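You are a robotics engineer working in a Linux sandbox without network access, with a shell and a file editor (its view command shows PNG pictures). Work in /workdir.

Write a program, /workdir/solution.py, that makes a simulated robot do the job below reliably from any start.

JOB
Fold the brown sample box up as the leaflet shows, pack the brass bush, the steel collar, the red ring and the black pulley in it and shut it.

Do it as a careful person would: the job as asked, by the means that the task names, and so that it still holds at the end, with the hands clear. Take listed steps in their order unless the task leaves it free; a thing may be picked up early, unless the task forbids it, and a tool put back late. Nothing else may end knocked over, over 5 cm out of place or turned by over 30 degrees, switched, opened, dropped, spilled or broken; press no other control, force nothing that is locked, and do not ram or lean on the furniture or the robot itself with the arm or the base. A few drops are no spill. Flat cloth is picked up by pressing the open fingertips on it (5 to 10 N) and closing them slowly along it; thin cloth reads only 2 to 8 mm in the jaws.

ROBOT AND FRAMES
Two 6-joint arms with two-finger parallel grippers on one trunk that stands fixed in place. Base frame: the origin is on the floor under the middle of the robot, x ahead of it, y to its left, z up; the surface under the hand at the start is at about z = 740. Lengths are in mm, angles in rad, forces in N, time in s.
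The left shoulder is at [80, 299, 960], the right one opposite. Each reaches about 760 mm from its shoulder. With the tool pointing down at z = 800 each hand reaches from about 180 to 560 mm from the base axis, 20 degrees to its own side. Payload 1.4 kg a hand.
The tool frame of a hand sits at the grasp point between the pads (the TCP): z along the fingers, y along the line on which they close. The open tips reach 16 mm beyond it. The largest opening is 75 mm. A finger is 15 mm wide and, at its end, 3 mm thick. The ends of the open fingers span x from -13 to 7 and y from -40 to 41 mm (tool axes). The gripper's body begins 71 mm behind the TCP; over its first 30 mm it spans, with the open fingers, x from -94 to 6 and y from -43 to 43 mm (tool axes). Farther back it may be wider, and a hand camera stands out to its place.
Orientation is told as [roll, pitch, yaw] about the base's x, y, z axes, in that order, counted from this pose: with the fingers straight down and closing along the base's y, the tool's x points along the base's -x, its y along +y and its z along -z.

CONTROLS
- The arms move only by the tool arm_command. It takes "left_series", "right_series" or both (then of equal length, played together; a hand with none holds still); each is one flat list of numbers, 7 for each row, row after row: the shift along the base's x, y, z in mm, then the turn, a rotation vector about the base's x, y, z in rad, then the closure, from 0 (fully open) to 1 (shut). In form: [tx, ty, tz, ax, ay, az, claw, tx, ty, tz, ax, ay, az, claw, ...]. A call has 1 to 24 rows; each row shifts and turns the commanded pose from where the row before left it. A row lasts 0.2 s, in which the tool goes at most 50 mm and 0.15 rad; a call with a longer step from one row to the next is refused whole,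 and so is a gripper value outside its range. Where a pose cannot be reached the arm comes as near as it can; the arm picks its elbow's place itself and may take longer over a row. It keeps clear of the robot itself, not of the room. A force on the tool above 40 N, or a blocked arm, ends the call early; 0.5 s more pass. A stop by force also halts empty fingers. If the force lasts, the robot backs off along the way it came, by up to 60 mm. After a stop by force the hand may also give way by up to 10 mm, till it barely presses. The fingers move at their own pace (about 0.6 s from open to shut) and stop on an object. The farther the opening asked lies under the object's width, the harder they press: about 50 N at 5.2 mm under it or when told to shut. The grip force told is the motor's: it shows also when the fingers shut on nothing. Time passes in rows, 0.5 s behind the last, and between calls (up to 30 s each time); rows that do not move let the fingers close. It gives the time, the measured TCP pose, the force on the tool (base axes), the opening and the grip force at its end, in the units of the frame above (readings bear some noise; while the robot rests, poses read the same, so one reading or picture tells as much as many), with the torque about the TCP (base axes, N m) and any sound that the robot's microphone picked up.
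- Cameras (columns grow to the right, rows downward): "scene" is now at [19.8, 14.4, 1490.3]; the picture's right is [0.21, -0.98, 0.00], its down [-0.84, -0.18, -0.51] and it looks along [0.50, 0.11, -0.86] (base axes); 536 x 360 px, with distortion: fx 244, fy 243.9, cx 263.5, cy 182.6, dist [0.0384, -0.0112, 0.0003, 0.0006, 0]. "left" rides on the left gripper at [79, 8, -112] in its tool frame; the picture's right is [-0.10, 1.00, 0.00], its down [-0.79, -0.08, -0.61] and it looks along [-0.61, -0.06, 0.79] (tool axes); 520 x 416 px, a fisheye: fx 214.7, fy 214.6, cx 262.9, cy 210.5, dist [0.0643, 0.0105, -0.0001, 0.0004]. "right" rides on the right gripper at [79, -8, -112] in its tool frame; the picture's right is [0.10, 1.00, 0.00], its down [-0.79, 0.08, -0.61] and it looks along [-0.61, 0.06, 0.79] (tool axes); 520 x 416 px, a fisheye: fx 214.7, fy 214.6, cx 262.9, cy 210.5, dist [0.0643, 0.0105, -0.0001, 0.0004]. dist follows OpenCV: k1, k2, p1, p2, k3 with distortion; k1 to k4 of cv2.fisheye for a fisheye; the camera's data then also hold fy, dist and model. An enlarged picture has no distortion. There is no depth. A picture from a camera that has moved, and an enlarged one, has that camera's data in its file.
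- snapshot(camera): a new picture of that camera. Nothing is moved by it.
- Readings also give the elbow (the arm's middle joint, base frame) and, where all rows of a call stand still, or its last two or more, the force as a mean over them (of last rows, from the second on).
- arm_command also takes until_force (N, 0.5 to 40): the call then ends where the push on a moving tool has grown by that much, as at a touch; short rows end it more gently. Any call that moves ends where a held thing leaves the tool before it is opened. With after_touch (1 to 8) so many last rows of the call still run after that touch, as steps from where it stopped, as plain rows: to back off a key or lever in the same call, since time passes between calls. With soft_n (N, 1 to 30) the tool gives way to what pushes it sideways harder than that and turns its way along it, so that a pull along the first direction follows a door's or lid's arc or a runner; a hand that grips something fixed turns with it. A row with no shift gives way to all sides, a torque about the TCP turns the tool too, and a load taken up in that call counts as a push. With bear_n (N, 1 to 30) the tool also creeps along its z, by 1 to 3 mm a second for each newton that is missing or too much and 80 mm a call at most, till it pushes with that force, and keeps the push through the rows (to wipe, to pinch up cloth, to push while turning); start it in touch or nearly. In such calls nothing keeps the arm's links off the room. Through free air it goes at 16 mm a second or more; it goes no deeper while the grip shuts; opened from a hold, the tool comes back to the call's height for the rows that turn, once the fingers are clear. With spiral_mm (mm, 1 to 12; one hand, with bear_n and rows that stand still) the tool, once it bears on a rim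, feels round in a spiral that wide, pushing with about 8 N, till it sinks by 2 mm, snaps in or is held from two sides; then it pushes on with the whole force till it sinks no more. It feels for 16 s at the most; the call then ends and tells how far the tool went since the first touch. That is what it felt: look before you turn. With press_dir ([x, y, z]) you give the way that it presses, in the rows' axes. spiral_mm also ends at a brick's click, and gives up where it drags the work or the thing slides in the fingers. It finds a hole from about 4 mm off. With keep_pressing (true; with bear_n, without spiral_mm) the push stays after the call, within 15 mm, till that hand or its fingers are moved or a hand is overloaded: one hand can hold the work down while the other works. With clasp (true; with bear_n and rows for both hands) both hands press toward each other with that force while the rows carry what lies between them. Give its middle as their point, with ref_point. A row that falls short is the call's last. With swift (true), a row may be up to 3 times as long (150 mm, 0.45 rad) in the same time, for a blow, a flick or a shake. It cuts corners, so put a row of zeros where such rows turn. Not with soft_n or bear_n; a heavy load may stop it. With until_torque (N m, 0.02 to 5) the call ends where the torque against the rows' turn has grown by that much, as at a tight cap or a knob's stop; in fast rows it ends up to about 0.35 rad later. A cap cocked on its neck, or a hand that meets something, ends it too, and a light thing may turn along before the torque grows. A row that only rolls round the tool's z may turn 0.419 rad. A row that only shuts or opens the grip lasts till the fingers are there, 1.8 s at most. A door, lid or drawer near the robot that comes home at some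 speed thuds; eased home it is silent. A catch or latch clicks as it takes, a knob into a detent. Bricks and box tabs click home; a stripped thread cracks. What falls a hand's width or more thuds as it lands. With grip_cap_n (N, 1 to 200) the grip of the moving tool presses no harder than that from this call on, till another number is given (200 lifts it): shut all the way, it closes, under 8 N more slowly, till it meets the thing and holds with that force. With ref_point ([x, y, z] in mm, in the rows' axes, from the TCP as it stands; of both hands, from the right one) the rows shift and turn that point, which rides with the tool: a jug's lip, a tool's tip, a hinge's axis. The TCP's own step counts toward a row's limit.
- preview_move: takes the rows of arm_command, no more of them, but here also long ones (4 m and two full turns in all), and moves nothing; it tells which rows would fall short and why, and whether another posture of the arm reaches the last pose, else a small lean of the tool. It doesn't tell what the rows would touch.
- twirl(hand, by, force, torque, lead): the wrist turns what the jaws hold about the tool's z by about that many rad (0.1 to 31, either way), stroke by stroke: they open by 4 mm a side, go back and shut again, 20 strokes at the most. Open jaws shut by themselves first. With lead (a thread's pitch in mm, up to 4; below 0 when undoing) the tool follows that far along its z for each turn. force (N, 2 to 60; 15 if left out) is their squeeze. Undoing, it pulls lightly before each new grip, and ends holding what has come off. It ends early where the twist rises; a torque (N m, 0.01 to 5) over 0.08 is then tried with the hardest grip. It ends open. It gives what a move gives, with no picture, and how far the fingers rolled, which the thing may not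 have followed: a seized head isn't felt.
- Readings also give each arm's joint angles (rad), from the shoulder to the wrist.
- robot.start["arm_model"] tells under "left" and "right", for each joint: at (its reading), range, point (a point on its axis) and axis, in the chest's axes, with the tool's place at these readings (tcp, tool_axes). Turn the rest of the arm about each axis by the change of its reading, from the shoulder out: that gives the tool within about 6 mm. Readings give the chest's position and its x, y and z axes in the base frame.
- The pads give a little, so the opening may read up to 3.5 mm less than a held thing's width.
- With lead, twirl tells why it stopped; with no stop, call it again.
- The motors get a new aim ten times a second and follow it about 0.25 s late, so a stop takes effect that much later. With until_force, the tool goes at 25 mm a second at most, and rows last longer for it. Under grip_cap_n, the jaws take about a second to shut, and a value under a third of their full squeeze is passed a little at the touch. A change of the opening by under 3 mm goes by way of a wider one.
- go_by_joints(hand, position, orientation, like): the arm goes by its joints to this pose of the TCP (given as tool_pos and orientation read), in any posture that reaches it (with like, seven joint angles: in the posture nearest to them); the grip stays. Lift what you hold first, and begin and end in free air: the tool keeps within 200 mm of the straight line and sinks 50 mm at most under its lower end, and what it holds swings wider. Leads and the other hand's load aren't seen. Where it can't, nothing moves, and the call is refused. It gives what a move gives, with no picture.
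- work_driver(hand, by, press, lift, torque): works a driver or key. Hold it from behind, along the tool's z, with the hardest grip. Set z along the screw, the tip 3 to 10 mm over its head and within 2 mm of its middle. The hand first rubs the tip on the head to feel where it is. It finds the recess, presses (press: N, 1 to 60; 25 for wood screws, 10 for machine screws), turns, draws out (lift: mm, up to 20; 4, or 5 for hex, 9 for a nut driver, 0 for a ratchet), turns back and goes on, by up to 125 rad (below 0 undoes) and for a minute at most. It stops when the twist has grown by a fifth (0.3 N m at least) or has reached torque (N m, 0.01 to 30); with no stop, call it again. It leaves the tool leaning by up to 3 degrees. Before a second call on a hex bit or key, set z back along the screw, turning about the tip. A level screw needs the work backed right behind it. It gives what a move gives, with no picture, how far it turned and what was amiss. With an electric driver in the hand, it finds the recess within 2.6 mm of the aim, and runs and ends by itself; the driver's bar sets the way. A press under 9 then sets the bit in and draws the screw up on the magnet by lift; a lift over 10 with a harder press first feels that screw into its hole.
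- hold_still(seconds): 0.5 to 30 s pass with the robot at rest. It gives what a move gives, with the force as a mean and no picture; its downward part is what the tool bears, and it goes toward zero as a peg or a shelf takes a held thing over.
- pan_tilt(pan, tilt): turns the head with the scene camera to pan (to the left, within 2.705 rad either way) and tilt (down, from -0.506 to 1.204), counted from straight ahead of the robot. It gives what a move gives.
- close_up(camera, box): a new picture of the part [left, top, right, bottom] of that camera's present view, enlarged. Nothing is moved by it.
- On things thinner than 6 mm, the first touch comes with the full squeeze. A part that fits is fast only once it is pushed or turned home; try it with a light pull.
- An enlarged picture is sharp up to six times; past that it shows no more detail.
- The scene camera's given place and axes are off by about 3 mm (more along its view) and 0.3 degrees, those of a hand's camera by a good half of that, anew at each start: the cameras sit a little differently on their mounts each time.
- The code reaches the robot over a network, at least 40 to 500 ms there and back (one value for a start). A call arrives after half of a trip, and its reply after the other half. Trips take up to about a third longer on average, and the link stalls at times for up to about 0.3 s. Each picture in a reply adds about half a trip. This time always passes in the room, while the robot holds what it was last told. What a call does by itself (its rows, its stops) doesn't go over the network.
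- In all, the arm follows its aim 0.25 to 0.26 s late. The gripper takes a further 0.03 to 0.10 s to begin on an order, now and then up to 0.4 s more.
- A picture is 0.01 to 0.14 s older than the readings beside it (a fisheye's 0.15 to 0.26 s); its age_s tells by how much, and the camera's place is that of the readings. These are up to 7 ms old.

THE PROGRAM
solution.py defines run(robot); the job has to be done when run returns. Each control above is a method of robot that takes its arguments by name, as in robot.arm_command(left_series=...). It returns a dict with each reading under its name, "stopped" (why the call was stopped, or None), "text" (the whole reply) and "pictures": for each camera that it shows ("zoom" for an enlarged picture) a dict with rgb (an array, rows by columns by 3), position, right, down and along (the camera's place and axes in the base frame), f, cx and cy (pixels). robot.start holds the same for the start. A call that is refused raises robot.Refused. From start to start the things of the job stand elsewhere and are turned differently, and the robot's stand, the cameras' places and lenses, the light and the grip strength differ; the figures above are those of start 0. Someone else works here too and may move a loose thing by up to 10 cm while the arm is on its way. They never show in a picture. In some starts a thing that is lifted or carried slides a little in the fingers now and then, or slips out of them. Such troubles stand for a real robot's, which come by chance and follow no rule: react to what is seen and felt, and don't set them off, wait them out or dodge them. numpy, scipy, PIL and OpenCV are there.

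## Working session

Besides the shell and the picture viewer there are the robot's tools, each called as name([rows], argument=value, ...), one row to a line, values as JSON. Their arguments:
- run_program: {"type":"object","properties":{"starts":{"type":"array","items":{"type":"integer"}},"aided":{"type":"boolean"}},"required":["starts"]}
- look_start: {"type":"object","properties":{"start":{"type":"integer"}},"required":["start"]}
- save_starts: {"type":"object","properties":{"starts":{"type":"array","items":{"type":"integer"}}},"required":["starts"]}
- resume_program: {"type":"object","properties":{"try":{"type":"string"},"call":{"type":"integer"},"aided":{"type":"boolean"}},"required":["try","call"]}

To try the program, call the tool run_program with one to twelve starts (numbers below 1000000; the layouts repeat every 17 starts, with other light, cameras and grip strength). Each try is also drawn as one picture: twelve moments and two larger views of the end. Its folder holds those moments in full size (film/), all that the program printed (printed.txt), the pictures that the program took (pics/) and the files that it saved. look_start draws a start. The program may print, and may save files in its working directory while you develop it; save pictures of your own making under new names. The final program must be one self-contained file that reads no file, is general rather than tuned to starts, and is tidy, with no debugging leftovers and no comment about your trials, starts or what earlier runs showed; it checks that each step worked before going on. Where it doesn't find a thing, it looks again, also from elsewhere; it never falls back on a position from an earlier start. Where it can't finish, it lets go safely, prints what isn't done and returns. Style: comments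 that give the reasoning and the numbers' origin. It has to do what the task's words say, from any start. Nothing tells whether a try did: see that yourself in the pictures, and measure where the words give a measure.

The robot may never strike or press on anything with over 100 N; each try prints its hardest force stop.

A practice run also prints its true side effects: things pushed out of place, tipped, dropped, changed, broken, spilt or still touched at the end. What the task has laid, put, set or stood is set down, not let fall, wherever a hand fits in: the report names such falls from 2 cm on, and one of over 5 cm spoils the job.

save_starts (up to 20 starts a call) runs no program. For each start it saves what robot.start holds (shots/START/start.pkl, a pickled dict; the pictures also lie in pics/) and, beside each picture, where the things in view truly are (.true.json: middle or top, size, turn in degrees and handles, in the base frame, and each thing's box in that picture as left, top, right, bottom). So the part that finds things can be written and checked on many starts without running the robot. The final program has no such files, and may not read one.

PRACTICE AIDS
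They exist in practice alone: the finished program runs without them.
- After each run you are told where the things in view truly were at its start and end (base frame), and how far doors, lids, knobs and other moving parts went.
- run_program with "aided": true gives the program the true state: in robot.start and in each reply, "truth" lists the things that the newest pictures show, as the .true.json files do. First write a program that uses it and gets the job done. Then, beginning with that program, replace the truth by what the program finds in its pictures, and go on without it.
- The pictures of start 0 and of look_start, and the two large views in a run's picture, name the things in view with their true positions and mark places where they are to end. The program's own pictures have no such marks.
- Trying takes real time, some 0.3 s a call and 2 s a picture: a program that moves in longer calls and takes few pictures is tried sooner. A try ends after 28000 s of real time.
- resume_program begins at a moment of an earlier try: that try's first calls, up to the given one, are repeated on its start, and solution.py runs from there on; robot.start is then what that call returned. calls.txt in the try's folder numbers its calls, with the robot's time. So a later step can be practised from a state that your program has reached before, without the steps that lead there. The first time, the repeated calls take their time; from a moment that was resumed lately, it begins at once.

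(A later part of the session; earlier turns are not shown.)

```bash
cd /workdir; cat dev/steps.py
```

```text
from rig import *

# ---------------------------------------------------------------- folding

KEPT, MOST = 0.56, 77.0   # a crease keeps this share of a fold held for some seconds, and at most this angle
CREASE_MOMENT = 250.0     # N mm that a long crease resists with


def polar(r, degrees):
    return r * np.array([np.cos(rad(degrees)), np.sin(rad(degrees))])


class Crease:
    """The upright plane across a crease whose parent lies on the bench, and a gripper that closes within it.

    Points are (outward, up) from the crease. The gripper's tilt is in degrees, body inward positive. The hand
    camera is on the side `camera` along the crease, and the body may be pitched that way to gain reach.
    """

    def __init__(self, rig, name, camera, along=0, pitch=0):
        panel, (R, t) = PANELS[name], rig.box.frames()['floor']
        self.out, self.axis, self.width = R @ panel.out, R @ panel.axis, panel.width
        x = self.axis * np.sign(self.axis @ camera)
        self.origin = R @ panel.at + t + along * x
        self.upright = turn(np.cross(Z, x), rad(pitch)) @ np.c_[x, np.cross(-Z, x), -Z]
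        self.outer = np.sign(self.upright[:, 1] @ self.out)
        self.corner = 6 * min(1, pitch / 5)

    def point(self, outward, up):
        return self.origin + outward * self.out + up * Z

    def way(self, outward, up):
        return outward * self.out + up * Z

    def tool(self, tilt):
        return turn(self.axis, rad(tilt)) @ self.upright

    def tip(self, outward):
        """The lowest corner of a fingertip that is so far outward of the gripper's middle."""
        return np.array([self.corner, self.outer * outward, 16])


class Folder:
    def __init__(self, rig):
        self.rig, self.box = rig, rig.box
        self.held_down = False

    def find_box(self):
        rig, box = self.rig, self.box
        views = [box.view(rig.reply['pictures']['scene'], 'scene')]
        box.search(views[0], (410, 0), 240, rad(np.arange(0, 360, 8)))
        box.fit(views[0], (6, 4, 3, 2))
        for hand in HANDS:
            views.append(box.view(rig.reply['pictures'][hand], hand, rig.joints(hand)))
            box.fit(views[-1])
        lid_right = np.cos(box.pose[2]) < 0
        self.lead, self.rear = HANDS if lid_right else HANDS[::-1]
        self.far, self.near = '-+' if lid_right else '+-'
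        grid = np.mgrid[150:500:2, -800:801:8, :1].transpose(1, 2, 3, 0)[:, :, 0] + TABLE * Z
        bench = np.array([np.nan_to_num(view.sample(view.tint, view.project(grid))) < -0.18 for view in views])
        self.edge = grid[np.argmax(bench[0][:, 50:151].mean(1) > 0.25), 0, 0]
        self.ends = grid[0, bench.any(0)[85:].mean(0) > 0.5, 1][[0, -1]]
        self.station = np.array([max(self.edge + 88, 388.), 132 if lid_right else -132, np.pi if lid_right else 0])

    @staticmethod
    def own(hand):
        return Y if hand == 'left' else -Y

    def on_box(self, u, v, z, pose=None):
        pose = self.box.pose if pose is None else pose
        return np.array([*pose[:2], TABLE]) + turn(Z, pose[2]) @ [u, v, z]

    def park(self, *hands):
        self.rig.move({h: self.rig.route(h, 290 * X + 320 * self.own(h) + 900 * Z, DOWN, clear=130) for h in hands})

    def gap(self, middle=False):
        """Shift and turn from the box's place to the station, or to the middle between the hands."""
        gap = (np.r_[max(self.edge + 88, 388), 0, self.station[2]] if middle else self.station) - self.box.pose
        return np.r_[gap[:2], (gap[2] + np.pi) % (2 * np.pi) - np.pi]

    def drag(self):
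        rig, box = self.rig, self.box
        u = np.clip((390 - box.pose[0]) / np.cos(box.pose[2]), -55, 55) * (box.angles['side' + self.near] < 15)
        # The hand cameras point at the robot and would meet its body from fingertips nearer than x = 295.
        spots = {h: next(((u, v) for v in row if self.on_box(u, v, 0)[0] > 295), (u, row[-1])) for h, row in (
            (self.lead, (-140, -105) if box.angles['front'] < 15 else (25,)), (self.rear, (230, 200, 170)))}
        # Inside the box the gripper has to stand nearly upright to clear the walls.
        tools = {h: leaning(0, 10 if spots[h][1] == 25 else 25, 90 * self.own(h)[1]) for h in HANDS}

        def aims(z, pose=None, force=None):
            return {h: rig.aim(h, self.on_box(*spots[h], z, pose), tools[h], force=force and force(h)) for h in HANDS}

        for _ in range(3):
            before = box.pose.copy()
            rig.move({h: rig.route(h, self.on_box(*spots[h], 30), tools[h], opening=0) for h in HANDS})
            for h in (self.lead, self.rear):
                rig.learn_lag(h)
                rig.look(h)
            if np.hypot(*(box.pose - before)[:2]) < 20:
                break
        rig.move({h: [a] for h, a in aims(12).items()}, step=12)
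        rig.move({h: [a] for h, a in aims(3, force=lambda h: -6 * Z).items()}, step=4)
        for _ in range(3):
            start, gap = box.pose.copy(), self.gap()
            if np.hypot(*gap[:2]) < 7 and abs(gap[2]) < 0.03:
                break
            before = sum(rig.where(h)[0] for h in HANDS), rig.where('left')[0] - rig.where('right')[0]
            way = [aims(3, start + gap * k, lambda h: 3.3 * unit(self.on_box(*spots[h], 0, self.station)
                                                                 - self.on_box(*spots[h], 0)) - 6 * Z)
                   for k in np.linspace(0, 1, 5)]
            rig.move({h: [a[h] for a in way] for h in HANDS}, step=15)
            line = rig.where('left')[0] - rig.where('right')[0]
            spin = np.arctan2(np.cross(before[1], line)[2], before[1] @ line)
            middle = sum(rig.where(h)[0] for h in HANDS) / 2
            centre = middle + turn(Z, spin) @ (self.on_box(0, 0, 0) - before[0] / 2)
            box.forget(np.arange(3), [*centre[:2], start[2] + spin], [6, 6, 0.03])
            rig.look(self.lead)
            # A fingertip may have slid on the card.
            spots = {h: ((rig.where(h)[0] - self.on_box(0, 0, 0)) @ turn(Z, box.pose[2]))[:2] for h in HANDS}
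        rig.move({h: [aims(3, force=lambda h: -3 * Z)[h], aims(50)[h]] for h in HANDS}, step=15)
        box.loosen(15, 0.03)

    def across(self, hand, name, poses, along=0):
        """The way of standing over a crease that reaches all (outward, up, tilt) with the least pitch."""
        lengthwise = name[-1] in '+-'
        # At the front the fingers' broad backs have to clear the ears, which takes some pitch.
        pitches = (0, 10, 20, 30, 38)[2 * (name == 'inner'):]
        # The box wanders by a centimetre or so under the hand, and may be brought back to the station.
        for shifts, spare in (([-12 * X, 12 * X, self.gap() * [1, 1, 0]], 0.06), ([-4 * X, 4 * X], 0.06),
                              ([0 * X], 0.04), ([0 * X], 0.01)):
            for pitch in pitches:
                how = dict(camera=self.own(hand) if lengthwise else -X, along=along, pitch=pitch)
                c = Crease(self.rig, name, **how)
                if self.rig.reaches(hand, ((c.point(r, z) + shift, c.tool(tilt))
                                           for r, z, tilt in poses for shift in shifts), spare):
                    return how
        raise Trouble(f'the {hand} hand does not reach the {name}')

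    def bend(self, name):
        angles = self.box.angles
        return angles[name] + (angles['top'] if name == 'inner' else 0)

    @staticmethod
    def span(name):
        """From the crease to the free edge; the inner wall is taken between its tabs."""
        return 47 if name == 'inner' else PANELS[name].width

    def expect(self, name, angle, spread=10):
        if name == 'inner':
            # Of the two creases beside the narrow top strip, the inner one takes nearly all of a fold.
            self.box.set_angle('top', angle / 8, 3)
            angle *= 7 / 8
        self.box.set_angle(name, angle, spread)
        self.box.loosen(5, 0.03)

    def roll(self, hand, name, along=0, tilts=(16, 48), goal=44):
        """Fold a panel up with one hand: one fingertip holds the parent down, the other pad squeezes the
        panel's edge, and the hand rocks over the first tip. Each stroke starts from what the last one left."""
        rig, rest, width = self.rig, max(0, self.bend(name)), self.span(name)
        flat = rest < 4
        if flat:
            # The pad has only the card's 3 mm to bite on: it takes a hard squeeze, and a short stroke.
            inside, strokes, tilt, press, squeeze = min(66 - width, 22), 1, tilts[0], 23, 15 - 2 * (name == 'inner')
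        else:
            inside, strokes, tilt, press, squeeze = 5 + 6 * (name == 'inner'), 3, tilts[1], 13, 12
        opening = inside + width + 9
        hover = polar(width, rest)[1] + 22
        how = self.across(hand, name, [(20, max(hover, 60), -3), (20, 0, -3), (-5, 10, tilt)], along)
        c = Crease(rig, name, **how)
        rig.travel(hand, c.point(-inside, hover), c.tool(-3), c.tip(-opening / 2), opening)
        rig.look(hand)
        if abs(self.bend(name) - rest) > 6 or flat and self.bend(name) > 6:
            return
        c = Crease(rig, name, **how)

        def on_tip(a, w, press=0, moment=0, up=1.5, opening=None):
            return rig.aim(hand, c.point(-inside, up), c.tool(a), c.tip(-w / 2), -press * Z, moment * c.axis, opening)

        def squeezed(a):
            """Opening and fold at a tilt, with the edge sticking to the pad."""
            meets = np.arcsin(min(1, (inside * np.sin(rad(a)) + polar(width, rest)[1] + 3) / width))
            return inside * np.cos(rad(a)) + width * np.cos(meets), a + deg(meets)

        rig.settle(hand, c.point(-inside, 10), c.tool(-3), c.tip(-opening / 2))
        rig.move({hand: [on_tip(-3, opening, 4, -100)]}, step=3)
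        for _ in range(strokes):
            span = squeezed(-3)[0]
            rig.move({hand: [on_tip(-3, opening, 8, -100)]}, step=20)
            # A moment brings the outer tip down on the bench too; it is eased till that tip slides to the edge.
            for moment in (-650, -300, 0, 250) if flat else (-100,):
                rig.move({hand: [on_tip(-3, span, min(press, 20), moment)]}, step=20)
                rig.grip(hand, span - 8 if flat else 0, grip_cap_n=10)
                rig.report(hand, name, 'shut')
                if rig.width(hand) < span + 2:
                    break
            if rig.width(hand) < 15:
                rest = max(rest, goal + 5)
                break
            way = [on_tip(-3, span, press, max(moment, -200) * flat, opening=0)] * (1 + 2 * flat)
            way += [on_tip(a, squeezed(a)[0], press, CREASE_MOMENT) for a in np.linspace(0, tilt, 5)[1:]]
            try:
                rig.move({hand: way}, step=15, spin=0.05 if flat else 0.1, grip_cap_n=squeeze)
                rig.wait(1.5 if flat else 2)
            except Trouble:
                break
            rig.report(hand, name, 'held')
            slipped = rig.width(hand) < 15
            rest = max(rest, KEPT * squeezed(tilt * (0.5 if slipped and flat else 1))[1] - 3)
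            rig.move({hand: [on_tip(tilt, rig.width(hand), 8, CREASE_MOMENT / 2),
                             on_tip(0.8 * tilt, opening, 8, opening=opening)]}, step=25)
            if rest > goal:
                break
        rig.grip(hand, opening)
        rig.move({hand: [on_tip(0.3 * tilt, opening, up=12), on_tip(0, opening, up=60)]}, step=25)
        self.expect(name, rest)
        rig.look(hand)

    def take_hold(self, hand, name, how, tilt):
        """Straddle a raised panel and shut on it, which brings it into line with the fingers.
        Returns how far from the crease the fingertips hold it; None if a close look finds it too low."""
        rig, width = self.rig, self.span(name)

        def plan():
            level, out = polar(width, 90 + tilt - self.bend(name))
            r = max(level - 19, 12, (out + 8) * np.tan(rad(-tilt)))
            return level, r, r * out / level - 12, out + 6

        def pose(r, out):
            c = Crease(rig, name, **how)
            return c.point(*(polar(r, 90 + tilt) + polar(out, tilt))), c.tool(tilt), c.tip(0)

        level, r, inner, outer = plan()
        opening = outer - inner + 4
        rig.travel(hand, *pose(level + 20, outer - opening / 2), opening)
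        rig.look(hand)
        level, r, inner, outer = plan()
        if level - r < 9:
            return None
        middle = outer - opening / 2
        rig.settle(hand, *pose(level + 5, middle), tries=1)
        rig.move({hand: [rig.aim(hand, *pose(r, middle))]}, step=8)
        # The edge rises as the panel comes into line and takes the pad along: shut by steps, and rise with it.
        rise = 0.6 * (width - level)
        rig.push(hand, [rig.aim(hand, *pose(r + rise * k ** 2, middle * (1 - k)), opening=opening * (1 - k) + 4 * k)
                        for k in np.linspace(0, 1, 7)[1:]], step=8)
        rig.report(hand, name, 'caught')
        rig.push(hand, [(*rig.sent[hand], 0)])
        rig.report(hand, name, 'pinched')
        if not 1 < rig.width(hand) < 6:
            raise Trouble(f'the {name} is not flat between the fingers')
        return r + rise

    def overfold(self, hand, name, along=0, top=139):
        rig = self.rig
        # The wrist bends only so far away from the robot. Where it runs out, the box is drawn nearer meanwhile.
        for nearer in (0, 15, 30, 45):
            try:
                how = self.across(hand, name, [(25, 60, 0), (nearer - 15, 15, top - 90)], along)
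                break
            except Trouble:
                if nearer == 45 or name[-1] != self.near:
                    raise
        r = self.take_hold(hand, name, how, 0)
        if r is None:
            return
        # Held by a panel, the box goes where the hand goes: back to the station, if it has wandered.
        self.box.forget(np.arange(3), self.box.pose + self.gap(), [4, 4, 0.02])
        c = Crease(rig, name, **how)

        def at(angle, load, r=r):
            point = c.point(*polar(r, angle)) + nearer * (angle - 90) / (top - 90) * c.out
            return rig.aim(hand, point, c.tool(angle - 90), c.tip(0), -4 * load * Z, CREASE_MOMENT * load * c.axis)

        rig.push(hand, [at(90, 0)], step=6, spin=0.04)
        rig.move({hand: [at(a, 1) for a in np.linspace(90, top, 4)]}, step=15, spin=0.1)
        rig.wait(3)
        rig.report(hand, name, 'over')
        rig.move({hand: [at(110, 0.6), at(90, 0.3)]}, step=20)
        rig.grip(hand, 40)
        rig.move({hand: [at(90, 0, 70)]}, step=20)
        self.expect(name, MOST)
        rig.look(hand)

    def raise_front(self):
        rig, hand = self.rig, self.lead
        how = self.over_front()
        for _ in range(8):
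            if self.bend('inner') < 17:
                self.roll(hand, 'inner', 0, (36, 40), 20)
            elif r := self.take_hold(hand, 'inner', how, -45):
                break
        else:
            raise Trouble('the inner wall does not come up')
        c = Crease(rig, 'front', **how)

< truncated lines 296-314 >
..._front()
        c = Crease(rig, 'front', **how)

        def pose(front, heading, r=0):
            return c.point(*(polar(48.5, front) + polar(r, heading))), c.tool(heading - 90), c.tip(0)

        if np.linalg.norm(rig.where(hand)[0] - c.origin) > 120:
            front = self.box.angles['front']
            rig.travel(hand, *pose(front, front + self.bend('inner'), 70), 22, 110)
        rig.look(hand)
        c, front = Crease(rig, 'front', **how), self.box.angles['front']
        heading = front + self.bend('inner')
        rig.settle(hand, *pose(front, heading, 20), tries=1)
        rig.settle(hand, *pose(front, heading, -2))
        rig.report(hand, 'front', 'deep %s' % ((rig.where(hand, c.tip(0))[0] - pose(front, heading)[0]) @ np.c_[c.out, Z]))
        rig.grip(hand, 0, grip_cap_n=22)
        rig.report(hand, 'front', 'pinched')
        if not 1 < rig.width(hand) < 9:
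            raise Trouble('the inner wall is not between the fingers')
        # The hand leans in while it lays the front wall back, and learns on the way how hard that wall resists.
        resists = 4
        for front, heading in ((32, 80), (30, 97), (26, 112), (18, 114), (12, 114), (12, 114)):
            point, R, at = pose(front, heading)
            force = c.way(*polar(-3, front) + polar(resists, front - 90))
            rig.push(hand, [rig.aim(hand, point, R, at, force, 280 * c.axis)] * 2, step=8, spin=0.1)
            tip = rig.where(hand, at)[0] - c.origin
            reached = deg(np.arctan2(tip[2], tip @ c.out))
            rig.report(hand, 'front', 'top %.0f %.0f %.1f' % (front, reached, resists))
            resists += 1 + np.clip(0.15 * (reached - front), -2, 1.5)
        rig.wait(3)
        rig.report(hand, 'front', 'top held')
        rig.push(hand, [rig.aim(hand, *pose(26, 95, 4))], step=12)
        rig.grip(hand, 35)
        rig.move({hand: [rig.aim(hand, *pose(26, 95, 85))]}, step=20, grip_cap_n=200)
        self.believe(front=(26, 10), top=(48, 12), inner=(15, 3))
        rig.look(hand)

    def believe(self, **angles):
        for name, (angle, spread) in angles.items():
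            self.box.set_angle(name, angle, spread)
        self.box.loosen(5, 0.03)

    def roll_in(self):
        """Roll the inner wall in over the front ears. One fingertip leads it; the other keeps the front upright."""
        rig, hand = self.rig, self.lead
        how = self.across(hand, 'front', [(75, 70, -30), (10, 55, -30), (-3, 5, 0)])
        wide = polar(62, -30)

        def on_wall(front, bend):
            heading = front + bend
            return polar(48.5, front) + polar(6, heading - 15) + polar(32, heading) + polar(1.5, heading - 90)

        def span(inner, outer, inward, down):
            line = np.subtract(outer, inner)
            opening, tilt = np.hypot(*line), deg(np.arctan2(line[1], line[0]))
            return rig.aim(hand, c.point(*inner), c.tool(tilt), c.tip(-opening / 2), c.way(-inward, -down),
                           inward * line[1] * (opening < 50) * c.axis, opening)

        def lead(*way):
            """Through (inner tip, outer tip, inward force, downward force); tells where the two tips are then."""
            rig.push(hand, [span(*p) for p in way], step=6, spin=0.08)
            tips = [(rig.where(hand, c.tip(s * rig.width(hand) / 2))[0] - c.origin) @ np.c_[c.out, Z] for s in (-1, 1)]
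            rig.report(hand, 'front', '%s %s %s' % (np.round(np.r_[way[-1]]), tips[0].round(), tips[1].round()))
            return tips

        c = Crease(rig, 'front', **how)
        rig.travel(hand, c.point(*on_wall(self.box.angles['front'] - 12, self.bend('inner'))), c.tool(-30), c.tip(-31), 62, 130)
        rig.look(hand)
        c, front = Crease(rig, 'front', **how), self.box.angles['front']
        lead(*[(on_wall(f, bend), on_wall(f, bend) + wide, *polar(1 + (f - front) / 15, f + bend - 75))
               for f, bend in np.linspace((front, self.bend('inner') + 4), (74, 96), 5)])
        # The sides lean out, so the ears' corners stand some 6 mm too high. Pressing on them rights the sides.
        lead(((-29, 52), (-29, 52) + wide, 1.5, 6))
        lead(((-29, 48), (-29, 48) + wide, 0.5, 12))
        lead(*[((-30, 48), outer, 1 + k, 9 - k) for k, outer in enumerate(((16, 23), (9, 26), (2, 29)))])
        # That has dragged the ears far in, where they prop the wall up. Each time it is eased they spring back.
        inward = 4
        for load in (10, 12, 13, 14, 16, 18, 20):
            if load in (12, 14, 18):
                # The wall's spring may have slid the box from under the holding hand.
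                self.believe(front=(82, 6), top=(86, 4), inner=(22, 6), **{'side' + k: (88, 3) for k in '+-'},
                             **{'front ear' + k: (95, 10) for k in '+-'})
                self.box.follow(rig.picture(hand))
                c = Crease(rig, 'front', **how)
            for lift in (0, 3, 6):
                inner, outer = lead(((-28, 57 + lift), (2, 35 + lift), inward, 0.5))
                inward = np.clip(inward + 0.35 * (outer[0] - 1.5), 2, 8)
                if inner[1] > 55.5:
                    break
            if lead(((-30, 46), (2, 28), inward - 1, load))[0][1] < 39:
                break
        else:
            raise Trouble('the inner wall does not go down over the ears')
        arc = [(-5, 49.5) + polar(31, 180 + dip) + polar(1.5, 90 + dip) for dip in (30, 42, 55)]
        lead(*[(tip, (3, min(26, tip[1])), 1.5, 4) for tip in arc])
        for _ in range(4):
            load = 4
            for _ in range(4):
                above = lead(((-24, 12), (4, 12), 0, load))[0][1] - 13
                load += np.clip(0.4 * above, -4, 3)
                if abs(above) < 3.5:
                    break
            if self.seat_tabs(c):
                break
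        else:
            raise Trouble('the tabs do not click into their slots')
        rig.push(hand, [rig.aim(hand, c.point(-3, 90), c.tool(0))], step=20)
        for name in ('front', 'side+', 'side-', 'front ear+', 'front ear-'):
            self.box.set_angle(name, 89.5, 1)
        self.believe(top=(80, 1), inner=(100, 1))
        rig.look(hand)

    def seat_tabs(self, c):
        """Squeeze the foot of the double wall shut, then slide the pads down it under a lighter squeeze."""
        rig, hand, clicks = self.rig, self.lead, self.rig.clicks
        rig.push(hand, [rig.aim(hand, c.point(-3, 12), c.tool(0), opening=0)], step=5)
        rig.push(hand, [(*rig.sent[hand], 0)])
        rig.report(hand, 'front', 'low %s' % ((rig.where(hand)[0] - c.origin) @ np.c_[c.out, Z]).round())
        place = rig.where(hand)[0]
        for force in (8, 20, 26, 30, 33):
            if rig.clicks > clicks or rig.width(hand) > 11:
                break
            rig.push(hand, [rig.aim(hand, place, c.tool(0), force=-force * Z)], step=8, grip_cap_n=20)
            rig.wait(1)
            rig.report(hand, 'front', 'drag %d %.1f' % (force, (rig.where(hand)[0] - c.origin)[2]))
        rig.push(hand, [rig.aim(hand, rig.where(hand)[0], c.tool(0), force=-2 * Z)], step=15)
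        rig.push(hand, [rig.aim(hand, c.point(-8, 14), c.tool(0), opening=28)], step=3, grip_cap_n=200)
        return rig.clicks > clicks

    def hold_down(self, v=240, force=16):
        rig, hand = self.rig, self.rear
        if self.held_down:
            return
        R = leaning(0, 25, 90 * self.own(hand)[1])
        rig.travel(hand, self.on_box(0, v, 30), R, opening=0)
        rig.look(hand)
        spot = self.on_box(0, v, 3)
        rig.move({hand: [rig.aim(hand, spot + 9 * Z, R)]}, step=12)
        rig.move({hand: [rig.aim(hand, spot, R, force=-4 * Z)]}, step=4)
        rig.move({hand: [rig.aim(hand, spot, R, force=-force * Z)]}, step=12)
        self.held_down = True

    def let_go(self, hand):
        self.held_down = False
        point, R = self.rig.where(hand)
        self.rig.move({hand: [self.rig.aim(hand, point, R, force=-3 * Z), self.rig.aim(hand, point + 40 * Z, R)]},
                      step=20)

    def fold_ear(self, hand, name, top=138):
        """Pinch an ear from above and turn it about its crease. A push would only lean the side wall over."""
        rig, ear, side = self.rig, PANELS[name], PANELS[name].parent
        sign = np.sign(ear.at[0])

        def grasp(angle, lean=90, up=0):
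            """Fingertips 18 mm down the ear and 35 mm from its crease; the camera swings by the robot's side."""
            R, t = self.box.frames(**{name: angle, side: lean})[name]
            x = unit(R @ ear.out * [1, 1, 0]) * (1 if name[-1] == self.far else -1)
            point = R @ [sign * 119.5, ear.at[1] + 35 * ear.out[1], 0] + t + up * Z
            return point, turn(Z, rad(10 * twist * (angle < 10))) @ np.c_[x, np.cross(-Z, x), -Z]

        twist = np.sign((self.box.frames()[name][0] @ ear.axis)[2])
        start, lean = self.box.angles[name], self.box.angles[side]
        rig.travel(hand, *grasp(start, lean, 45), opening=40, clear=80)
        rig.look(hand)
        start, lean = self.box.angles[name], self.box.angles[side]
        rig.settle(hand, *grasp(start, lean, 26), tries=1)
        rig.move({hand: [rig.aim(hand, *grasp(start, lean))]}, step=10)
        rig.move({hand: [rig.aim(hand, *grasp(max(start, 10)), opening=0)]}, step=4)
        rig.grip(hand, 0)
        rig.report(hand, name, 'pinched')
        if rig.width(hand) < 1:
            raise Trouble(f'the {name} is not between the fingers')
        rig.move({hand: [rig.aim(hand, *grasp(a)) for a in np.linspace(max(start, 10), top, 10)]}, step=12)
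        rig.report(hand, name, 'turned')
        rig.wait(2.5)
        rig.report(hand, name, 'held')
        rig.move({hand: [rig.aim(hand, *grasp(a)) for a in np.linspace(top, 80, 4)]}, step=15)
        rig.grip(hand, 30)
        rig.move({hand: [rig.aim(hand, *grasp(80, 85, 50))]}, step=15)
        self.box.set_angle(name, MOST, 6)
        self.box.set_angle(side, lean, 4)
        self.box.loosen(4, 0.03)
        rig.look(hand)

    def over_floor(self, swung):
        """The lead hand's tool over the floor: at 0 it closes along the back crease with its camera to the front,
        at 1 it has swung round a quarter turn and leans out of the lid's way."""
        front = deg(self.box.pose[2]) - 90
        side = self.own(self.lead)[1]
        return (turn(Y, rad(-12 * swung)) @ leaning(front - 180 + side * 90 * swung, 15 + 25 * swung, front))

    def hold_ears(self):
        """The back ears spring out over the back wall and would wedge it. The lead hand's open fingers draw both
        in, and their tips then stand on the floor, which holds the box down as well."""
        rig, hand = self.rig, self.lead
        rig.travel(hand, self.on_box(0, 108, 70), self.over_floor(0), opening=75, clear=80)
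        rig.look(hand)
        R = self.over_floor(0)
        rig.settle(hand, self.on_box(0, 110, 50), R, tries=1)
        rig.settle(hand, self.on_box(0, 110, 13 + 33 * np.tan(rad(self.box.angles['back']))), R, tries=1)
        rig.settle(hand, self.on_box(0, 52, 13), R)
        rig.report(hand, 'lid', 'drawn')
        spot = self.on_box(0, 52, 3)
        rig.move({hand: [rig.aim(hand, spot, R, force=-4 * Z)]}, step=4)
        rig.move({hand: [rig.aim(hand, spot, R, force=-12 * Z)]}, step=10)

    def lift_lid(self):
        rig, hand = self.rig, self.rear
        how = self.across(hand, 'flap', [(0, 25, 0), (-60, 140, 25)])
        r = self.take_hold(hand, 'flap', how, 0)
        c = Crease(rig, 'back', **how)

        def at(back, lid, flap, outward=0, up=0, r=r):
            place = polar(48.5, back) + polar(143, back + lid) + polar(r, back + lid + flap)
            return rig.aim(hand, c.point(*place), c.tool(back + lid + flap - 90), c.tip(0), c.way(outward, up))

        rig.push(hand, [at(0, 0, 90, 2, -6)], step=8)
        self.hold_ears()
        for b, l, f in ((3, 3, 85), (12, 8, 78), (22, 10, 74), (33, 10, 72)):
            rig.move({hand: [at(b, l, f, *(polar(2, b + l) + polar(2, b + l + 90)))]}, step=12, spin=0.1)
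            rig.report(hand, 'lid', 'lift %d' % b)
        rig.wait(2)
        rig.move({hand: [at(22, 6, 76), at(14, 3, 80)]}, step=15)
        rig.grip(hand, 40)
        rig.move({hand: [at(14, 3, 80, r=70)]}, step=20)
        self.believe(back=(13, 5), lid=(4, 4), **{'back ear' + k: (112, 6) for k in '+-'})
        rig.look(hand)

    def on_lid(self, c, back, lid, r=128, off=0, force=0):
        """Aim for the rear hand's shut fingertips on the lid's outer face, r from its crease."""
        place = polar(48.5, back) + polar(r, back + lid) + polar(3 + off, back + lid - 90)
        # Under a low lid the fingers' sloping back carries its corner, so the tips stay that much below it.
        place += polar((143 - r) * np.tan(rad(max(0, 50 - back - lid))), back + lid - 90)
        return c.point(*place), c.tool(-50), TIP, c.way(*polar(force, back + lid + 80))

    def raise_back(self):
        rig, hand = self.rig, self.rear
        c, back, lid = Crease(rig, 'back', -X), self.box.angles['back'], self.box.angles['lid']
        if back + lid < 8:
            raise Trouble('the lid does not stay off the bench')
        corner = polar(48.5, back) + polar(143, back + lid)
        rig.travel(hand, c.point(*(corner + [30, -10])), c.tool(-50), opening=0, clear=corner[1] + 60)
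        rig.move({hand: [rig.aim(hand, *self.on_lid(c, back, lid, off=3))]}, step=12)
        for b in np.linspace(back, 48, 4)[1:]:
            rig.move({hand: [rig.aim(hand, *self.on_lid(c, b, lid + 6, force=2))]}, step=15)
            rig.report(hand, 'lid', 'up %.0f' % b)
        lead = self.lead
        spot = rig.where(lead)[0]
        rig.move({lead: [rig.aim(lead, spot, self.over_floor(0), force=-10 * Z, opening=0)]})
        rig.grip(lead, 0)
        rig.move({lead: [rig.aim(lead, spot, self.over_floor(k), force=-10 * Z) for k in np.linspace(0, 1, 7)]})
        rig.report(lead, 'lid', 'swung')
        for b in (60, 72, 84):
            rig.move({hand: [rig.aim(hand, *self.on_lid(c, b, lid + 8, force=2))]}, step=15)
            rig.report(hand, 'lid', 'up %.0f' % b)
        rig.wait(2)
        rig.move({hand: [rig.aim(hand, *self.on_lid(c, b, lid, off=off)) for b, off in ((75, 0), (60, 0), (45, 10), (42, 40))]},
                 step=25)
        self.believe(back=(40, 6), lid=(1, 2), **{'back ear' + k: (85, 3) for k in '+-'})
        self.park(hand)
        rig.look('scene')

    def centre_box(self):
        """The lead hand, still on the floor, slides the box to where both hands reach into it, and lets go."""
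        rig, hand = self.rig, self.lead
        point, R = rig.where(hand)
        shift = self.gap(middle=True) * [1, 1, 0]
        rig.move({hand: [rig.aim(hand, point + k * shift, R, force=2.5 * unit(shift) - 7 * Z) for k in (0, 0.5, 1)]}, step=15)
        self.box.forget(np.arange(2), self.box.pose[:2] + (rig.where(hand)[0] - point)[:2], [5, 5])
        self.box.loosen(0, 0.08)
        self.let_go(hand)
        self.park(hand)
        rig.look('scene')
```

```bash
cd /workdir; cat dev/shut.py; cat dev/head.txt dev/tail.txt dev/build.py dev/t45.py
```

```text
from parts import *

# ---------------------------------------------------------------- shutting


class Job(Packer):
    def hold_front(self):
        """The lead hand takes the box by its double wall."""
        rig, hand = self.rig, self.lead
        c = Crease(rig, 'front', -X)
        rig.travel(hand, c.point(-3, 80), c.tool(0), opening=30, clear=90)
        rig.look(hand)
        c = Crease(rig, 'front', -X)
        rig.settle(hand, c.point(-3, 62), c.tool(0), tries=1)
        rig.move({hand: [rig.aim(hand, c.point(-3, 32), c.tool(0))]}, step=12)
        rig.grip(hand, 0)
        rig.report(hand, 'front', 'pinched')
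        if not 5 < rig.width(hand) < 12:
            raise Trouble('the front wall is not between the fingers')
        gap = self.gap(middle=True)
        if np.hypot(*gap[:2]) > 28 or abs(gap[2]) > 0.13:
            self.box.forget(np.arange(3), self.box.pose + gap, [8, 8, 0.06])
            c = Crease(rig, 'front', -X)
            rig.push(hand, [rig.aim(hand, c.point(-3, 32), c.tool(0), force=2 * unit(gap * [1, 1, 0]))] * 3, step=12, spin=0.06)
            rig.look(self.rear)
            c = Crease(rig, 'front', -X)
        rig.push(hand, [rig.aim(hand, c.point(-3, 32), c.tool(0), force=-5 * Z)], step=8)

    def in_lid(self, lid, u, s, depth):
        """A point that turns with the lid: u toward the robot, s from its crease, and so deep under it."""
        R, t = self.box.frames(back=90, lid=lid)['lid']
        return R @ [int(self.near + '1') * u, 125 + s, depth] + t

    def astride(self, lid, roll, opening, force=2, twist=0, u=29):
        """Aim for the rear hand with one fingertip on the lid. Rolled, it has the other down beside the near wing.
        Twisted by 90 degrees, it has its camera toward the robot."""
        across, along, inward = self.box.frames(back=90, lid=max(lid, 38))['lid'][0].T
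        near = int(self.near + '1') * across
        z = np.cos(rad(roll)) * inward - np.sin(rad(roll)) * near
        R = np.c_[-along, np.cross(z, -along), z]
        side = np.sign(R[:, 1] @ near)
        return self.rig.aim(self.rear, self.in_lid(lid, u, 112, -2), R @ turn(Z, rad(twist * side)),
                            np.array([0, -side * opening / 2, 16]), force * unit(inward - Z), opening=opening)

    def rear_tips(self):
        """The rear hand's inner and outer fingertip: toward the robot, above the lid's crease, and forward of it."""
        R, t = self.box.frames(back=90, lid=0)['lid']
        tips = [(self.rig.where(self.rear, TIP + s * self.rig.width(self.rear) / 2 * Y)[0] - t) @ R for s in (-1, 1)]
        return sorted(((tip - 125 * Y) * [int(self.near + '1'), 1, 1] for tip in tips), key=lambda tip: tip[0])

    def lid_reached(self):
        """The lid's angle as the fingertip on it tells."""
        _, up, forward = self.rear_tips()[0]
        return deg(np.arctan2(forward + 2, up))

    def lid_over(self):
        rig, lead, rear = self.rig, self.lead, self.rear
        c = Crease(rig, 'back', -X)
        rig.travel(rear, c.point(120, 215), c.tool(-25), opening=0, clear=215)
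        self.believe(back=(self.box.angles['back'] - 3, 6))
        rig.look(rear)
        self.hold_front()
        c, back, lid = Crease(rig, 'back', -X, 29), self.box.angles['back'], self.box.angles['lid']
        rig.move({rear: [rig.aim(rear, c.point(*(polar(215, back + lid) + [15, 25])), c.tool(-45)),
                         rig.aim(rear, *self.on_lid(c, back, lid, 175, 12)[:2]),
                         rig.aim(rear, *self.on_lid(c, back, lid, off=6))]}, step=25)
        rig.move({rear: [rig.aim(rear, *self.on_lid(c, b, lid + 9, r, force=2))
                         for b, r in np.linspace((back, 124), (90, 112), 5)]}, step=15)
        rig.report(rear, 'lid', 'upright')
        rig.move({rear: [self.astride(lid, 0, 0, twist=twist) for lid, twist in np.linspace((14, 80), (24, 0), 5)]}, step=12)
        rig.report(rear, 'lid', 'twisted')
        rig.move({rear: [self.astride(25, *way) for way in ((0, 25), (0, 50), (0, 75), (10, 75), (20, 75))]}, step=8)
        self.believe(back=(90, 1), lid=(25, 4), **{'back ear' + k: (90, 1) for k in '+-'})
        rig.report(rear, 'lid', 'open')
        self.box.follow(rig.picture(rear))
        rig.move({rear: [self.astride(26, *way) for way in ((22, 69), (23, 62), (24, 55))]}, step=8)
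        rig.report(rear, 'lid', 'astride')
        f = Crease(rig, 'front', -X)
        way = [(1.5, 32, 0, 9), (1.5, 34, -8, 20), (1.5, 38, -28, 26), (1.5, 40, -50, 26)]
        rig.push(lead, [rig.aim(lead, f.point(*p[:2]), f.tool(p[2]), f.tip(p[3] / 2), -f.out, opening=p[3]) for p in way],
                 step=8, spin=0.1)
        rig.move({rear: [self.astride(32, 24, 55)]}, step=8)
        rig.report(rear, 'lid', 'stop')

    def tuck_wings(self):
        rig, lead, rear = self.rig, self.lead, self.rear
        f = Crease(rig, 'front', -X)
        R, edge = f.tool(-50), np.array([6, 0, 14.])
        rig.move({lead: [rig.aim(lead, f.point(25, 62), R, opening=26), rig.aim(lead, f.point(35, 105), R, opening=0)]}, step=15)
        self.believe(lid=(36, 4), **{'wing' + self.near: (108, 10)})
        rig.move({lead: [rig.aim(lead, self.in_lid(36, -115, s, depth), R, edge) for s, depth in ((140, 90), (110, 35), (110, 35))]})
        rig.learn_lag(lead)
        rig.look(lead)
        lid = self.box.angles['lid']
        rig.settle(lead, self.in_lid(lid, -108, 88, 22), R, edge, tries=1)
        rig.settle(lead, self.in_lid(lid, -84, 88, 22), R, edge, within=3)
        # The near wing's spring shoves the soft arm aside, so that is sent farther till its fingertip is there.
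        u = 29
        for _ in range(3):
            out = self.rear_tips()[1][0] - 84
            rig.report(rear, 'lid', 'far wing %.1f' % out)
            if out < 1.5:
                break
            u -= min(1.3 * out, 8)
            rig.move({rear: [self.astride(32, 24, 55, u=u)] * 2}, step=4)
        rig.move({lead: [rig.aim(lead, self.in_lid(a, -84, 88, 22), R, edge) for a in (46, 58)],
                  rear: [self.astride(a, 24, 55, u=u) for a in (46, 58)]}, step=6)
        rig.report(rear, 'lid', 'wings in %.0f' % self.lid_reached())
        lid = self.lid_reached()
        rig.move({lead: [rig.aim(lead, self.in_lid(58, -112, s, depth), R, edge) for s, depth in ((88, 22), (180, 15))]
                  + [rig.aim(lead, f.point(25, 100), R)] * 3,
                  rear: [self.astride(min(58, lid), *way) for way in ((21, 67), (15, 75))]}, step=20)
        self.believe(lid=(lid - 3, 5), **{'wing' + k: (89, 2) for k in '+-'})
        rig.learn_lag(lead)
        rig.look(lead)
        # A wing that stands on its side wall stops the lid at about 42 degrees.
        if self.box.angles['lid'] < 49:
            raise Trouble('the wings do not go in')

    def tuck_flap(self):
        rig, lead, rear = self.rig, self.lead, self.rear
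        R, lid = Crease(rig, 'front', -X).tool(-55), self.box.angles['lid']
        ahead = lid - 58

        def on_flap(lid, flap, r, force=0):
            A, t = self.box.frames(back=90, lid=lid, flap=flap)['flap']
            return A @ [-8 * int(self.near + '1'), 268 + r, -3] + t, R, TIP, force * A[:, 2]

        rig.settle(lead, *on_flap(lid, 62, 28)[:2], tries=1)
        rig.move({lead: [rig.aim(lead, *on_flap(lid, flap, 27, force)) for flap, force in ((85, 1), (108, 3))]}, step=5)
        rig.report(lead, 'lid', 'pushed %s' % ((rig.where(lead)[0] - on_flap(lid, 108, 27)[0]) @ turn(Z, self.box.pose[2])))
        for a, flap, r in ((68, 108, 26), (73, 106, 24), (79, 101, 20)):
            rig.move({lead: [rig.aim(lead, *on_flap(a, flap, r, 3))], rear: [self.astride(a - ahead, 15, 75, 3)]}, step=4)
            rig.report(lead, 'lid', 'down %s' % ((rig.where(lead)[0] - on_flap(a, flap, r)[0]) @ turn(Z, self.box.pose[2])))
        rig.move({lead: [rig.aim(lead, on_flap(79, 101, 20)[0] - k * R[:, 2], R) for k in (10, 70, 70, 70)]}, step=15)
        self.believe(lid=(79, 4), flap=(92, 5))
        rig.look(lead)
        rig.move({rear: [self.astride(a, 15, 75, force) for a, force in ((84, 3), (90, 4), (90, 9))]}, step=5)
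        rig.wait(2)
        rig.report(rear, 'lid', 'pressed %.0f' % self.lid_reached())
        pressed = self.lid_reached()
        self.let_go(rear)
        self.believe(lid=(90, 5) if pressed > 83 else (68, 12), flap=(89, 2) if pressed > 83 else (82, 6))
        rig.look(lead)
        if min(pressed, self.box.angles['lid'] + 3) < 83:
            raise Trouble('the flap does not go in')
        self.park(*HANDS)

    def regain_lid(self):
        """Put the hands back to where tuck_wings leaves them, at a lid whose wings are in already."""
        rig, f = self.rig, Crease(self.rig, 'front', -X)
        rig.travel(self.lead, f.point(25, 100), f.tool(-50), opening=0, clear=120)
        self.believe(lid=(self.box.angles['lid'], 10))
        rig.look(self.lead)
        lid = self.box.angles['lid']
        p, R, _ = self.astride(lid, 15, 75, 0)
        rig.travel(self.rear, p - 35 * R[:, 2], R, 0 * Z, 75, clear=190)
        rig.move({self.rear: [self.astride(lid, 15, 75)]}, step=6)

    def bring(self, crease=None):
        """Have the box at the station, where the hands reach all of its creases. One that is to be pressed on
        has to lie over the bench, and so far out that the gripper clears the trunk."""
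        pressed = crease is not None and crease[-1] == self.near and self.bend(crease) < 38
        self.station[0] = max(self.edge + (115 if crease else 88), 388)
        for _ in range(4):
            gap = self.gap()
            astray = np.hypot(*gap[:2]) > self.slack or abs(gap[2]) > self.slack / 240 or (
                pressed and Crease(self.rig, crease, Y).origin[0] < max(self.edge + 13, 286))
            self.slack = 24
            if astray and self.held_down:
                self.let_go(self.rear)
            if not self.cleared or np.hypot(*gap[:2]) > 50:
                self.clear_bench()
                self.cleared = True
            if not astray:
                return
            self.drag()
            self.park(self.rear)
            self.rig.look('scene')
        raise Trouble('the box does not come to where the hands can work on it')

    def stand_up(self, hand, name, along=0):
        for _ in range(8):
            if self.bend(name) > 72:
                return
            self.bring(name)
            (self.roll if self.bend(name) < 38 else self.overfold)(hand, name, along)
        raise Trouble(f'the {name} does not stay up')

    def sides(self):
        for k in (self.near, self.far):
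            self.stand_up(self.lead, 'side' + k, 25)

    def ears(self):
        for name in (ear + k for ear in ('back ear', 'front ear') for k in (self.far, self.near)):
            for _ in range(3):
                if self.box.angles[name] > 70:
                    break
                self.bring()
                self.hold_down()
                self.fold_ear(self.lead, name)
            else:
                raise Trouble(f'the {name} does not stay in')

    def front(self):
        self.hold_down()
        if self.box.angles['front'] < 15:
            self.raise_front()
        if self.bend('inner') < 38:
            self.fold_top()
        self.roll_in()
        self.let_go(self.rear)
        self.park(*HANDS)

    def wings(self):
        for name, along in (('wing' + self.near, 0), ('wing' + self.far, 0), ('flap', 30)):
            self.stand_up(self.rear, name, along)

    def back(self):
        if self.box.angles['back'] + self.box.angles['lid'] < 8:
            self.lift_lid()
        else:
            self.hold_ears()
        self.raise_back()
        self.centre_box()

    def fill(self):
        self.pack()
        self.park(self.rear)
        view = self.peer_in()
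        missing = [name for name in PARTS if not self.spot_part(view, name, self.places[name], (25, 25))]
        self.park(self.lead)
        if missing:
            self.survey(missing)
            if not all(map(self.packed, PARTS)):
                raise Trouble('not in the box: ' + ', '.join(missing))

    def shut(self):
        if self.box.angles['lid'] < 49:
            self.lid_over()
            self.tuck_wings()
        else:
            self.regain_lid()
        self.tuck_flap()

    def back_off(self, guesses=()):
        """After a mishap: let go of everything, draw the hands straight back, and see how things stand.
        The guesses are states that the creases may have sprung to."""
        rig = self.rig
        self.held_down, self.slack = False, 10
        with suppress(Trouble):
            self.recover()
        for hand in HANDS:
            point, R = rig.where(hand)
            if point[2] < TABLE + 160:
                with suppress(Trouble):
                    rig.push(hand, [rig.aim(hand, point, R)], step=10)
                with suppress(Trouble):
                    rig.push(hand, [(*rig.sent[hand], min(75, rig.width(hand) + 20))], grip_cap_n=200)
                    p, R = rig.sent[hand]
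                    rig.push(hand, [(p - 55 * R[:, 2], R, None)], step=12)
        for hand in HANDS:
            with suppress(Trouble):
                self.park(hand)
        self.box.loosen(15, 0.08)
        self.box.choose([rig.picture(camera) for camera in ('scene', *HANDS)], [{}, *guesses])

    def do(self, first=0):
        if not first:
            self.find_box()
            self.cleared, self.slack = False, 24
        rolls = [dict(front=f, top=t, inner=i) for f, t, i in ((30, 5, 16), (45, 55, 25), (60, 60, 70), (88, 78, 102))]
        lids = [dict(back=b, lid=l, flap=f) for b, l, f in ((0, 0, 77), (28, 0, 77), (47, 22, 77), (88, 60, 80), (90, 90, 89))]
        steps = ((self.sides, []), (self.ears, []), (self.front, rolls), (self.wings, []), (self.back, lids[:2]),
                 (self.fill, []), (self.shut, lids[1:]))
        for step, guesses in steps[first:]:
            for attempt in range(3):
                self.rig.say('== ' + step.__name__)
                try:
                    step()
                    break
                except Trouble as trouble:
                    self.rig.say('TROUBLE ' + where_from(trouble))
                    if attempt == 2:
                        raise
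                    self.back_off(guesses)


def where_from(t):
    import traceback
    return str(t) + ' @ ' + ' '.join(f'{f.name}:{f.lineno}' for f in traceback.extract_tb(t.__traceback__)[1:])
"""Folds the brown sample box, packs the four turned parts into it and shuts it."""
import re
import time
from contextlib import suppress

import cv2
import numpy as np
from scipy.spatial import cKDTree
from scipy.spatial.transform import Rotation
def run(robot):
    job = Job(Rig(robot))
    try:
        job.do()
    except Trouble as trouble:
        job.back_off()
        print('Not finished:', trouble)
"""dev modules -> one file without the dev calls"""
import re,sys
parts=[]
for f in ('core','rig','steps','parts','shut'):
    s=open(f'/workdir/dev/{f}.py').read()
    s=s.split('\n\ndef where_from')[0]
    s=re.sub(r'^(from|import) .*\n','',s,flags=re.M)
    s=re.sub(r'^ *(self\.)?rig\.(report|snap|note_part|say)\(.*\n','',s,flags=re.M)
    parts.append(s.strip('\n'))
head=open('/workdir/dev/head.txt').read();tail=open('/workdir/dev/tail.txt').read()
open(sys.argv[1],'w').write(head+'\n'+'\n\n\n'.join(parts)+'\n\n\n'+tail)
import sys,pickle
from shut import *
np.set_printoptions(precision=0,suppress=True,linewidth=200)
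run,h,lo,hi=sys.argv[1],sys.argv[2],int(sys.argv[3]),int(sys.argv[4])
f=open(f'/workdir/runs/{run}/state.pkl','rb')
while True:
    try: key,blob=pickle.load(f)
    except Exception: break
    d=pickle.loads(blob)
    if lo<=d['n']<=hi:
        g=Rig.__new__(Rig);g.__dict__.update(d);p,R=g.where(h)
        print(d['n'],'t%.1f'%g.reply['t'],p-TABLE*Z,'lean %.0f'%deg(np.arccos(-R[2,2])),'w',g.width(h),'cmd',round(g.opening[h]),'g',g.reply[h+'_grip_force'],'F',g.reply[h+'_force'],g.reply['stopped'],[(n[:5],g.truth[n]['centre'],n in g.fresh) for n in PARTS if len(sys.argv)>5 and sys.argv[5] in n])
```

```bash
cd /workdir; for s in 124 130; do echo == $s; sed -n 1,400p runs/089_start$s/log.txt | awk '{print substr($0,1,170)}' | grep -v '^  look' | sed -n '20,60p'; done
```

```text
== 124
    23 part steel collar right [ 375.4 -420.2   -0. ] err [-3.6 -3.2] true z (8.0, 0)
  !! 25 black pulley left 1.00
    25 part black pulley left [504.6 247.7  -0. ] err [14.6  8.7] true z (9.0, 0)
  !! 27 black pulley left 1.00
    27 part black pulley left [507.  250.7  -0. ] err [17.  11.7] true z (9.0, 0)
    31 ground 5.5 black pulley w71.8 g0 F [-2.8 -0.8  7.5] M [ 2.4 -0.1  0.1] 
  !! 31 black pulley left 0.95
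    31 part black pulley left [504.1 250.   -0. ] err [14.1 11. ] true z (9.0, 0)
  !! 31 black pulley left 0.95
    31 part black pulley left [497.3 250.3  -0. ] err [ 7.3 11.3] true z (9.0, 0)
    36 gripped [1.  0.6 1.5] black pulley w46.4 g51 F [-0.5  0.   0.8] M [-0.4  0.   0.2] 
    40 set 0.7 black pulley w46.4 g50 F [-1.4  0.1  7.3] M [ 1.4 -1.3  0.2] 
  !! 44 black pulley left 1.00
    44 part black pulley left [373.  345.9  -0. ] err [7.  6.9] true z (9.0, 0)
  !! 46 brass bush left 1.00
    46 part brass bush left [589.7 271.1   0. ] err [14.7 12.1] true z (10.0, 0)
    50 ground 1.0 brass bush w65.9 g0 F [-2.2 -0.3  6.2] M [ 1.7 -0.5  0.9] 
  !! 50 brass bush left 1.00
    50 part brass bush left [588.  272.3   0. ] err [13.  13.3] true z (10.0, 0)
  !! 50 brass bush left 1.00
    50 part brass bush left [582.6 272.9   0. ] err [ 7.6 13.9] true z (10.0, 0)
    55 gripped [ 3.2 -0.5  2.9] brass bush w26.5 g51 F [0.  0.1 0.3] M [ 0.  -0.2 -0.3] 
    59 set 0.9 brass bush w26.5 g51 F [-2.2 -0.1  5.8] M [ 0.8 -0.1  0.1] 
  !! 63 brass bush left 1.00
    63 part brass bush left [460.4 378.8   0. ] err [ 8.4 10.8] true z (10.0, 0)
  !! 65 red ring right 1.00
    65 part red ring right [ 643.6 -281.3   -0. ] err [-4.4  1.7] true z (9.0, 0)
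    69 ground -0.7 red ring w69.8 g0 F [-4.1  0.2  4.8] M [ 1.4 -0.3  1.2] 
  !! 69 red ring right 0.65
    69 part red ring right None err None true z (9.0, 0)
  !! 69 the fingers are not astride the red ring
  !! 72 red ring scene 1.00
    72 part red ring scene [ 639.8 -277.7   -0. ] err [-8.2  5.3] true z (9.0, 0)
  !! 74 red ring right 1.00
    74 part red ring right [ 642.6 -281.7    0. ] err [-5.4  1.3] true z (9.0, 0)
    78 ground -0.2 red ring w69.8 g0 F [-2.2 -0.1  6. ] M [-0.7  0.8 -0.5] 
  !! 78 red ring right 0.70
    78 part red ring right None err None true z (9.0, 0)
  !! 78 the fingers are not astride the red ring
  !! 81 red ring scene 1.00
    81 part red ring scene [ 640.6 -278.1   -0. ] err [-7.4  4.9] true z (9.0, 0)
== 130
    17 gripped [-0.2 -0.3  0.5] red ring w44.4 g55 F [-0.4  0.   3.1] M [ 0.8  0.  -0.1] 
    21 set 0.7 red ring w44.4 g55 F [-1.8  0.3  3.5] M [-0.3 -0.6  0.2] 
  !! 25 red ring right 1.00
    25 part red ring right [ 391.  -421.1   -0. ] err [-4.   0.9] true z (9.0, 0)
  !! 27 steel collar right 1.00
    27 part steel collar right [ 530.7 -348.9    0. ] err [-2.3  2.1] true z (8.0, 0)
    31 ground 2.0 steel collar w64.2 g0 F [-3.  -0.3  7. ] M [0.8 0.  0.2] 
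  !! 31 steel collar right 1.00
    31 part steel collar right [ 528.6 -349.6    0. ] err [-4.4  1.4] true z (8.0, 0)
  !! 31 steel collar right 1.00
    31 part steel collar right [ 520.1 -351.    -0. ] err [-12.9  -0. ] true z (8.0, 0)
    36 gripped [4.  0.1 0. ] steel collar w38.9 g54 F [-1.6  0.5  1. ] M [-0.5 -0.8  0.3] 
    42 set 0.4 steel collar w38.9 g55 F [-2.1  2.6 10.3] M [ 0.1  1.2 -0.2] 
  !! 46 steel collar right 1.00
    46 part steel collar right [ 294.5 -413.3    0. ] err [-4.5 -0.3] true z (8.0, 0)
  !! 49 black pulley left 1.00
    49 part black pulley left [537.9 219.8   0. ] err [-14.1   4.8] true z (9.0, 0)
    53 ground -2.2 black pulley w72.0 g0 F [-4.  -0.8  7.5] M [ 2.  -0.3  1.5] 
  !! 53 black pulley left 0.74
    53 part black pulley left None err None true z (9.0, 0)
  !! 53 the fingers are not astride the black pulley
  !! 56 black pulley scene 1.00
    56 part black pulley scene [545.8 214.9   0. ] err [-6.2 -0.1] true z (9.0, 0)
  !! 59 black pulley left 1.00
    59 part black pulley left [537.9 219.9   0. ] err [-14.1   4.9] true z (9.0, 0)
    63 ground -2.7 black pulley w72.0 g0 F [-3.2 -0.4  7.3] M [2.4 0.1 1.2] 
  !! 63 black pulley left 0.79
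    63 part black pulley left [526.2 221.1   0. ] err [-25.8   6.1] true z (9.0, 0)
  !! 63 black pulley left 0.88
    63 part black pulley left [486.1 240.4   0. ] err [-65.9  25.4] true z (9.0, 0)
    68 gripped [ 5.7  2.  -0.3] black pulley w0.0 g42 F [-0.1  0.1  0.6] M [ 0.1  0.3 -0.1] 
  !! 68 the black pulley is not between the fingers
  !! 70 black pulley scene 1.00
    70 part black pulley scene [545.5 214.9   0. ] err [-6.5 -0.1] true z (9.0, 0)
  !! 73 black pulley left 1.00
    73 part black pulley left [539.3 219.8   0. ] err [-12.7   4.8] true z (9.0, 0)
    77 ground -2.2 black pulley w72.0 g0 F [-4.4 -0.9  7.9] M [ 3.1 -0.7  1.2] 
  !! 77 black pulley left 0.79
    77 part black pulley left [528.2 220.2  -0. ] err [-23.8   5.2] true z (9.0, 0)
  !! 77 black pulley left 0.74
    77 part black pulley left None err None true z (9.0, 0)
```

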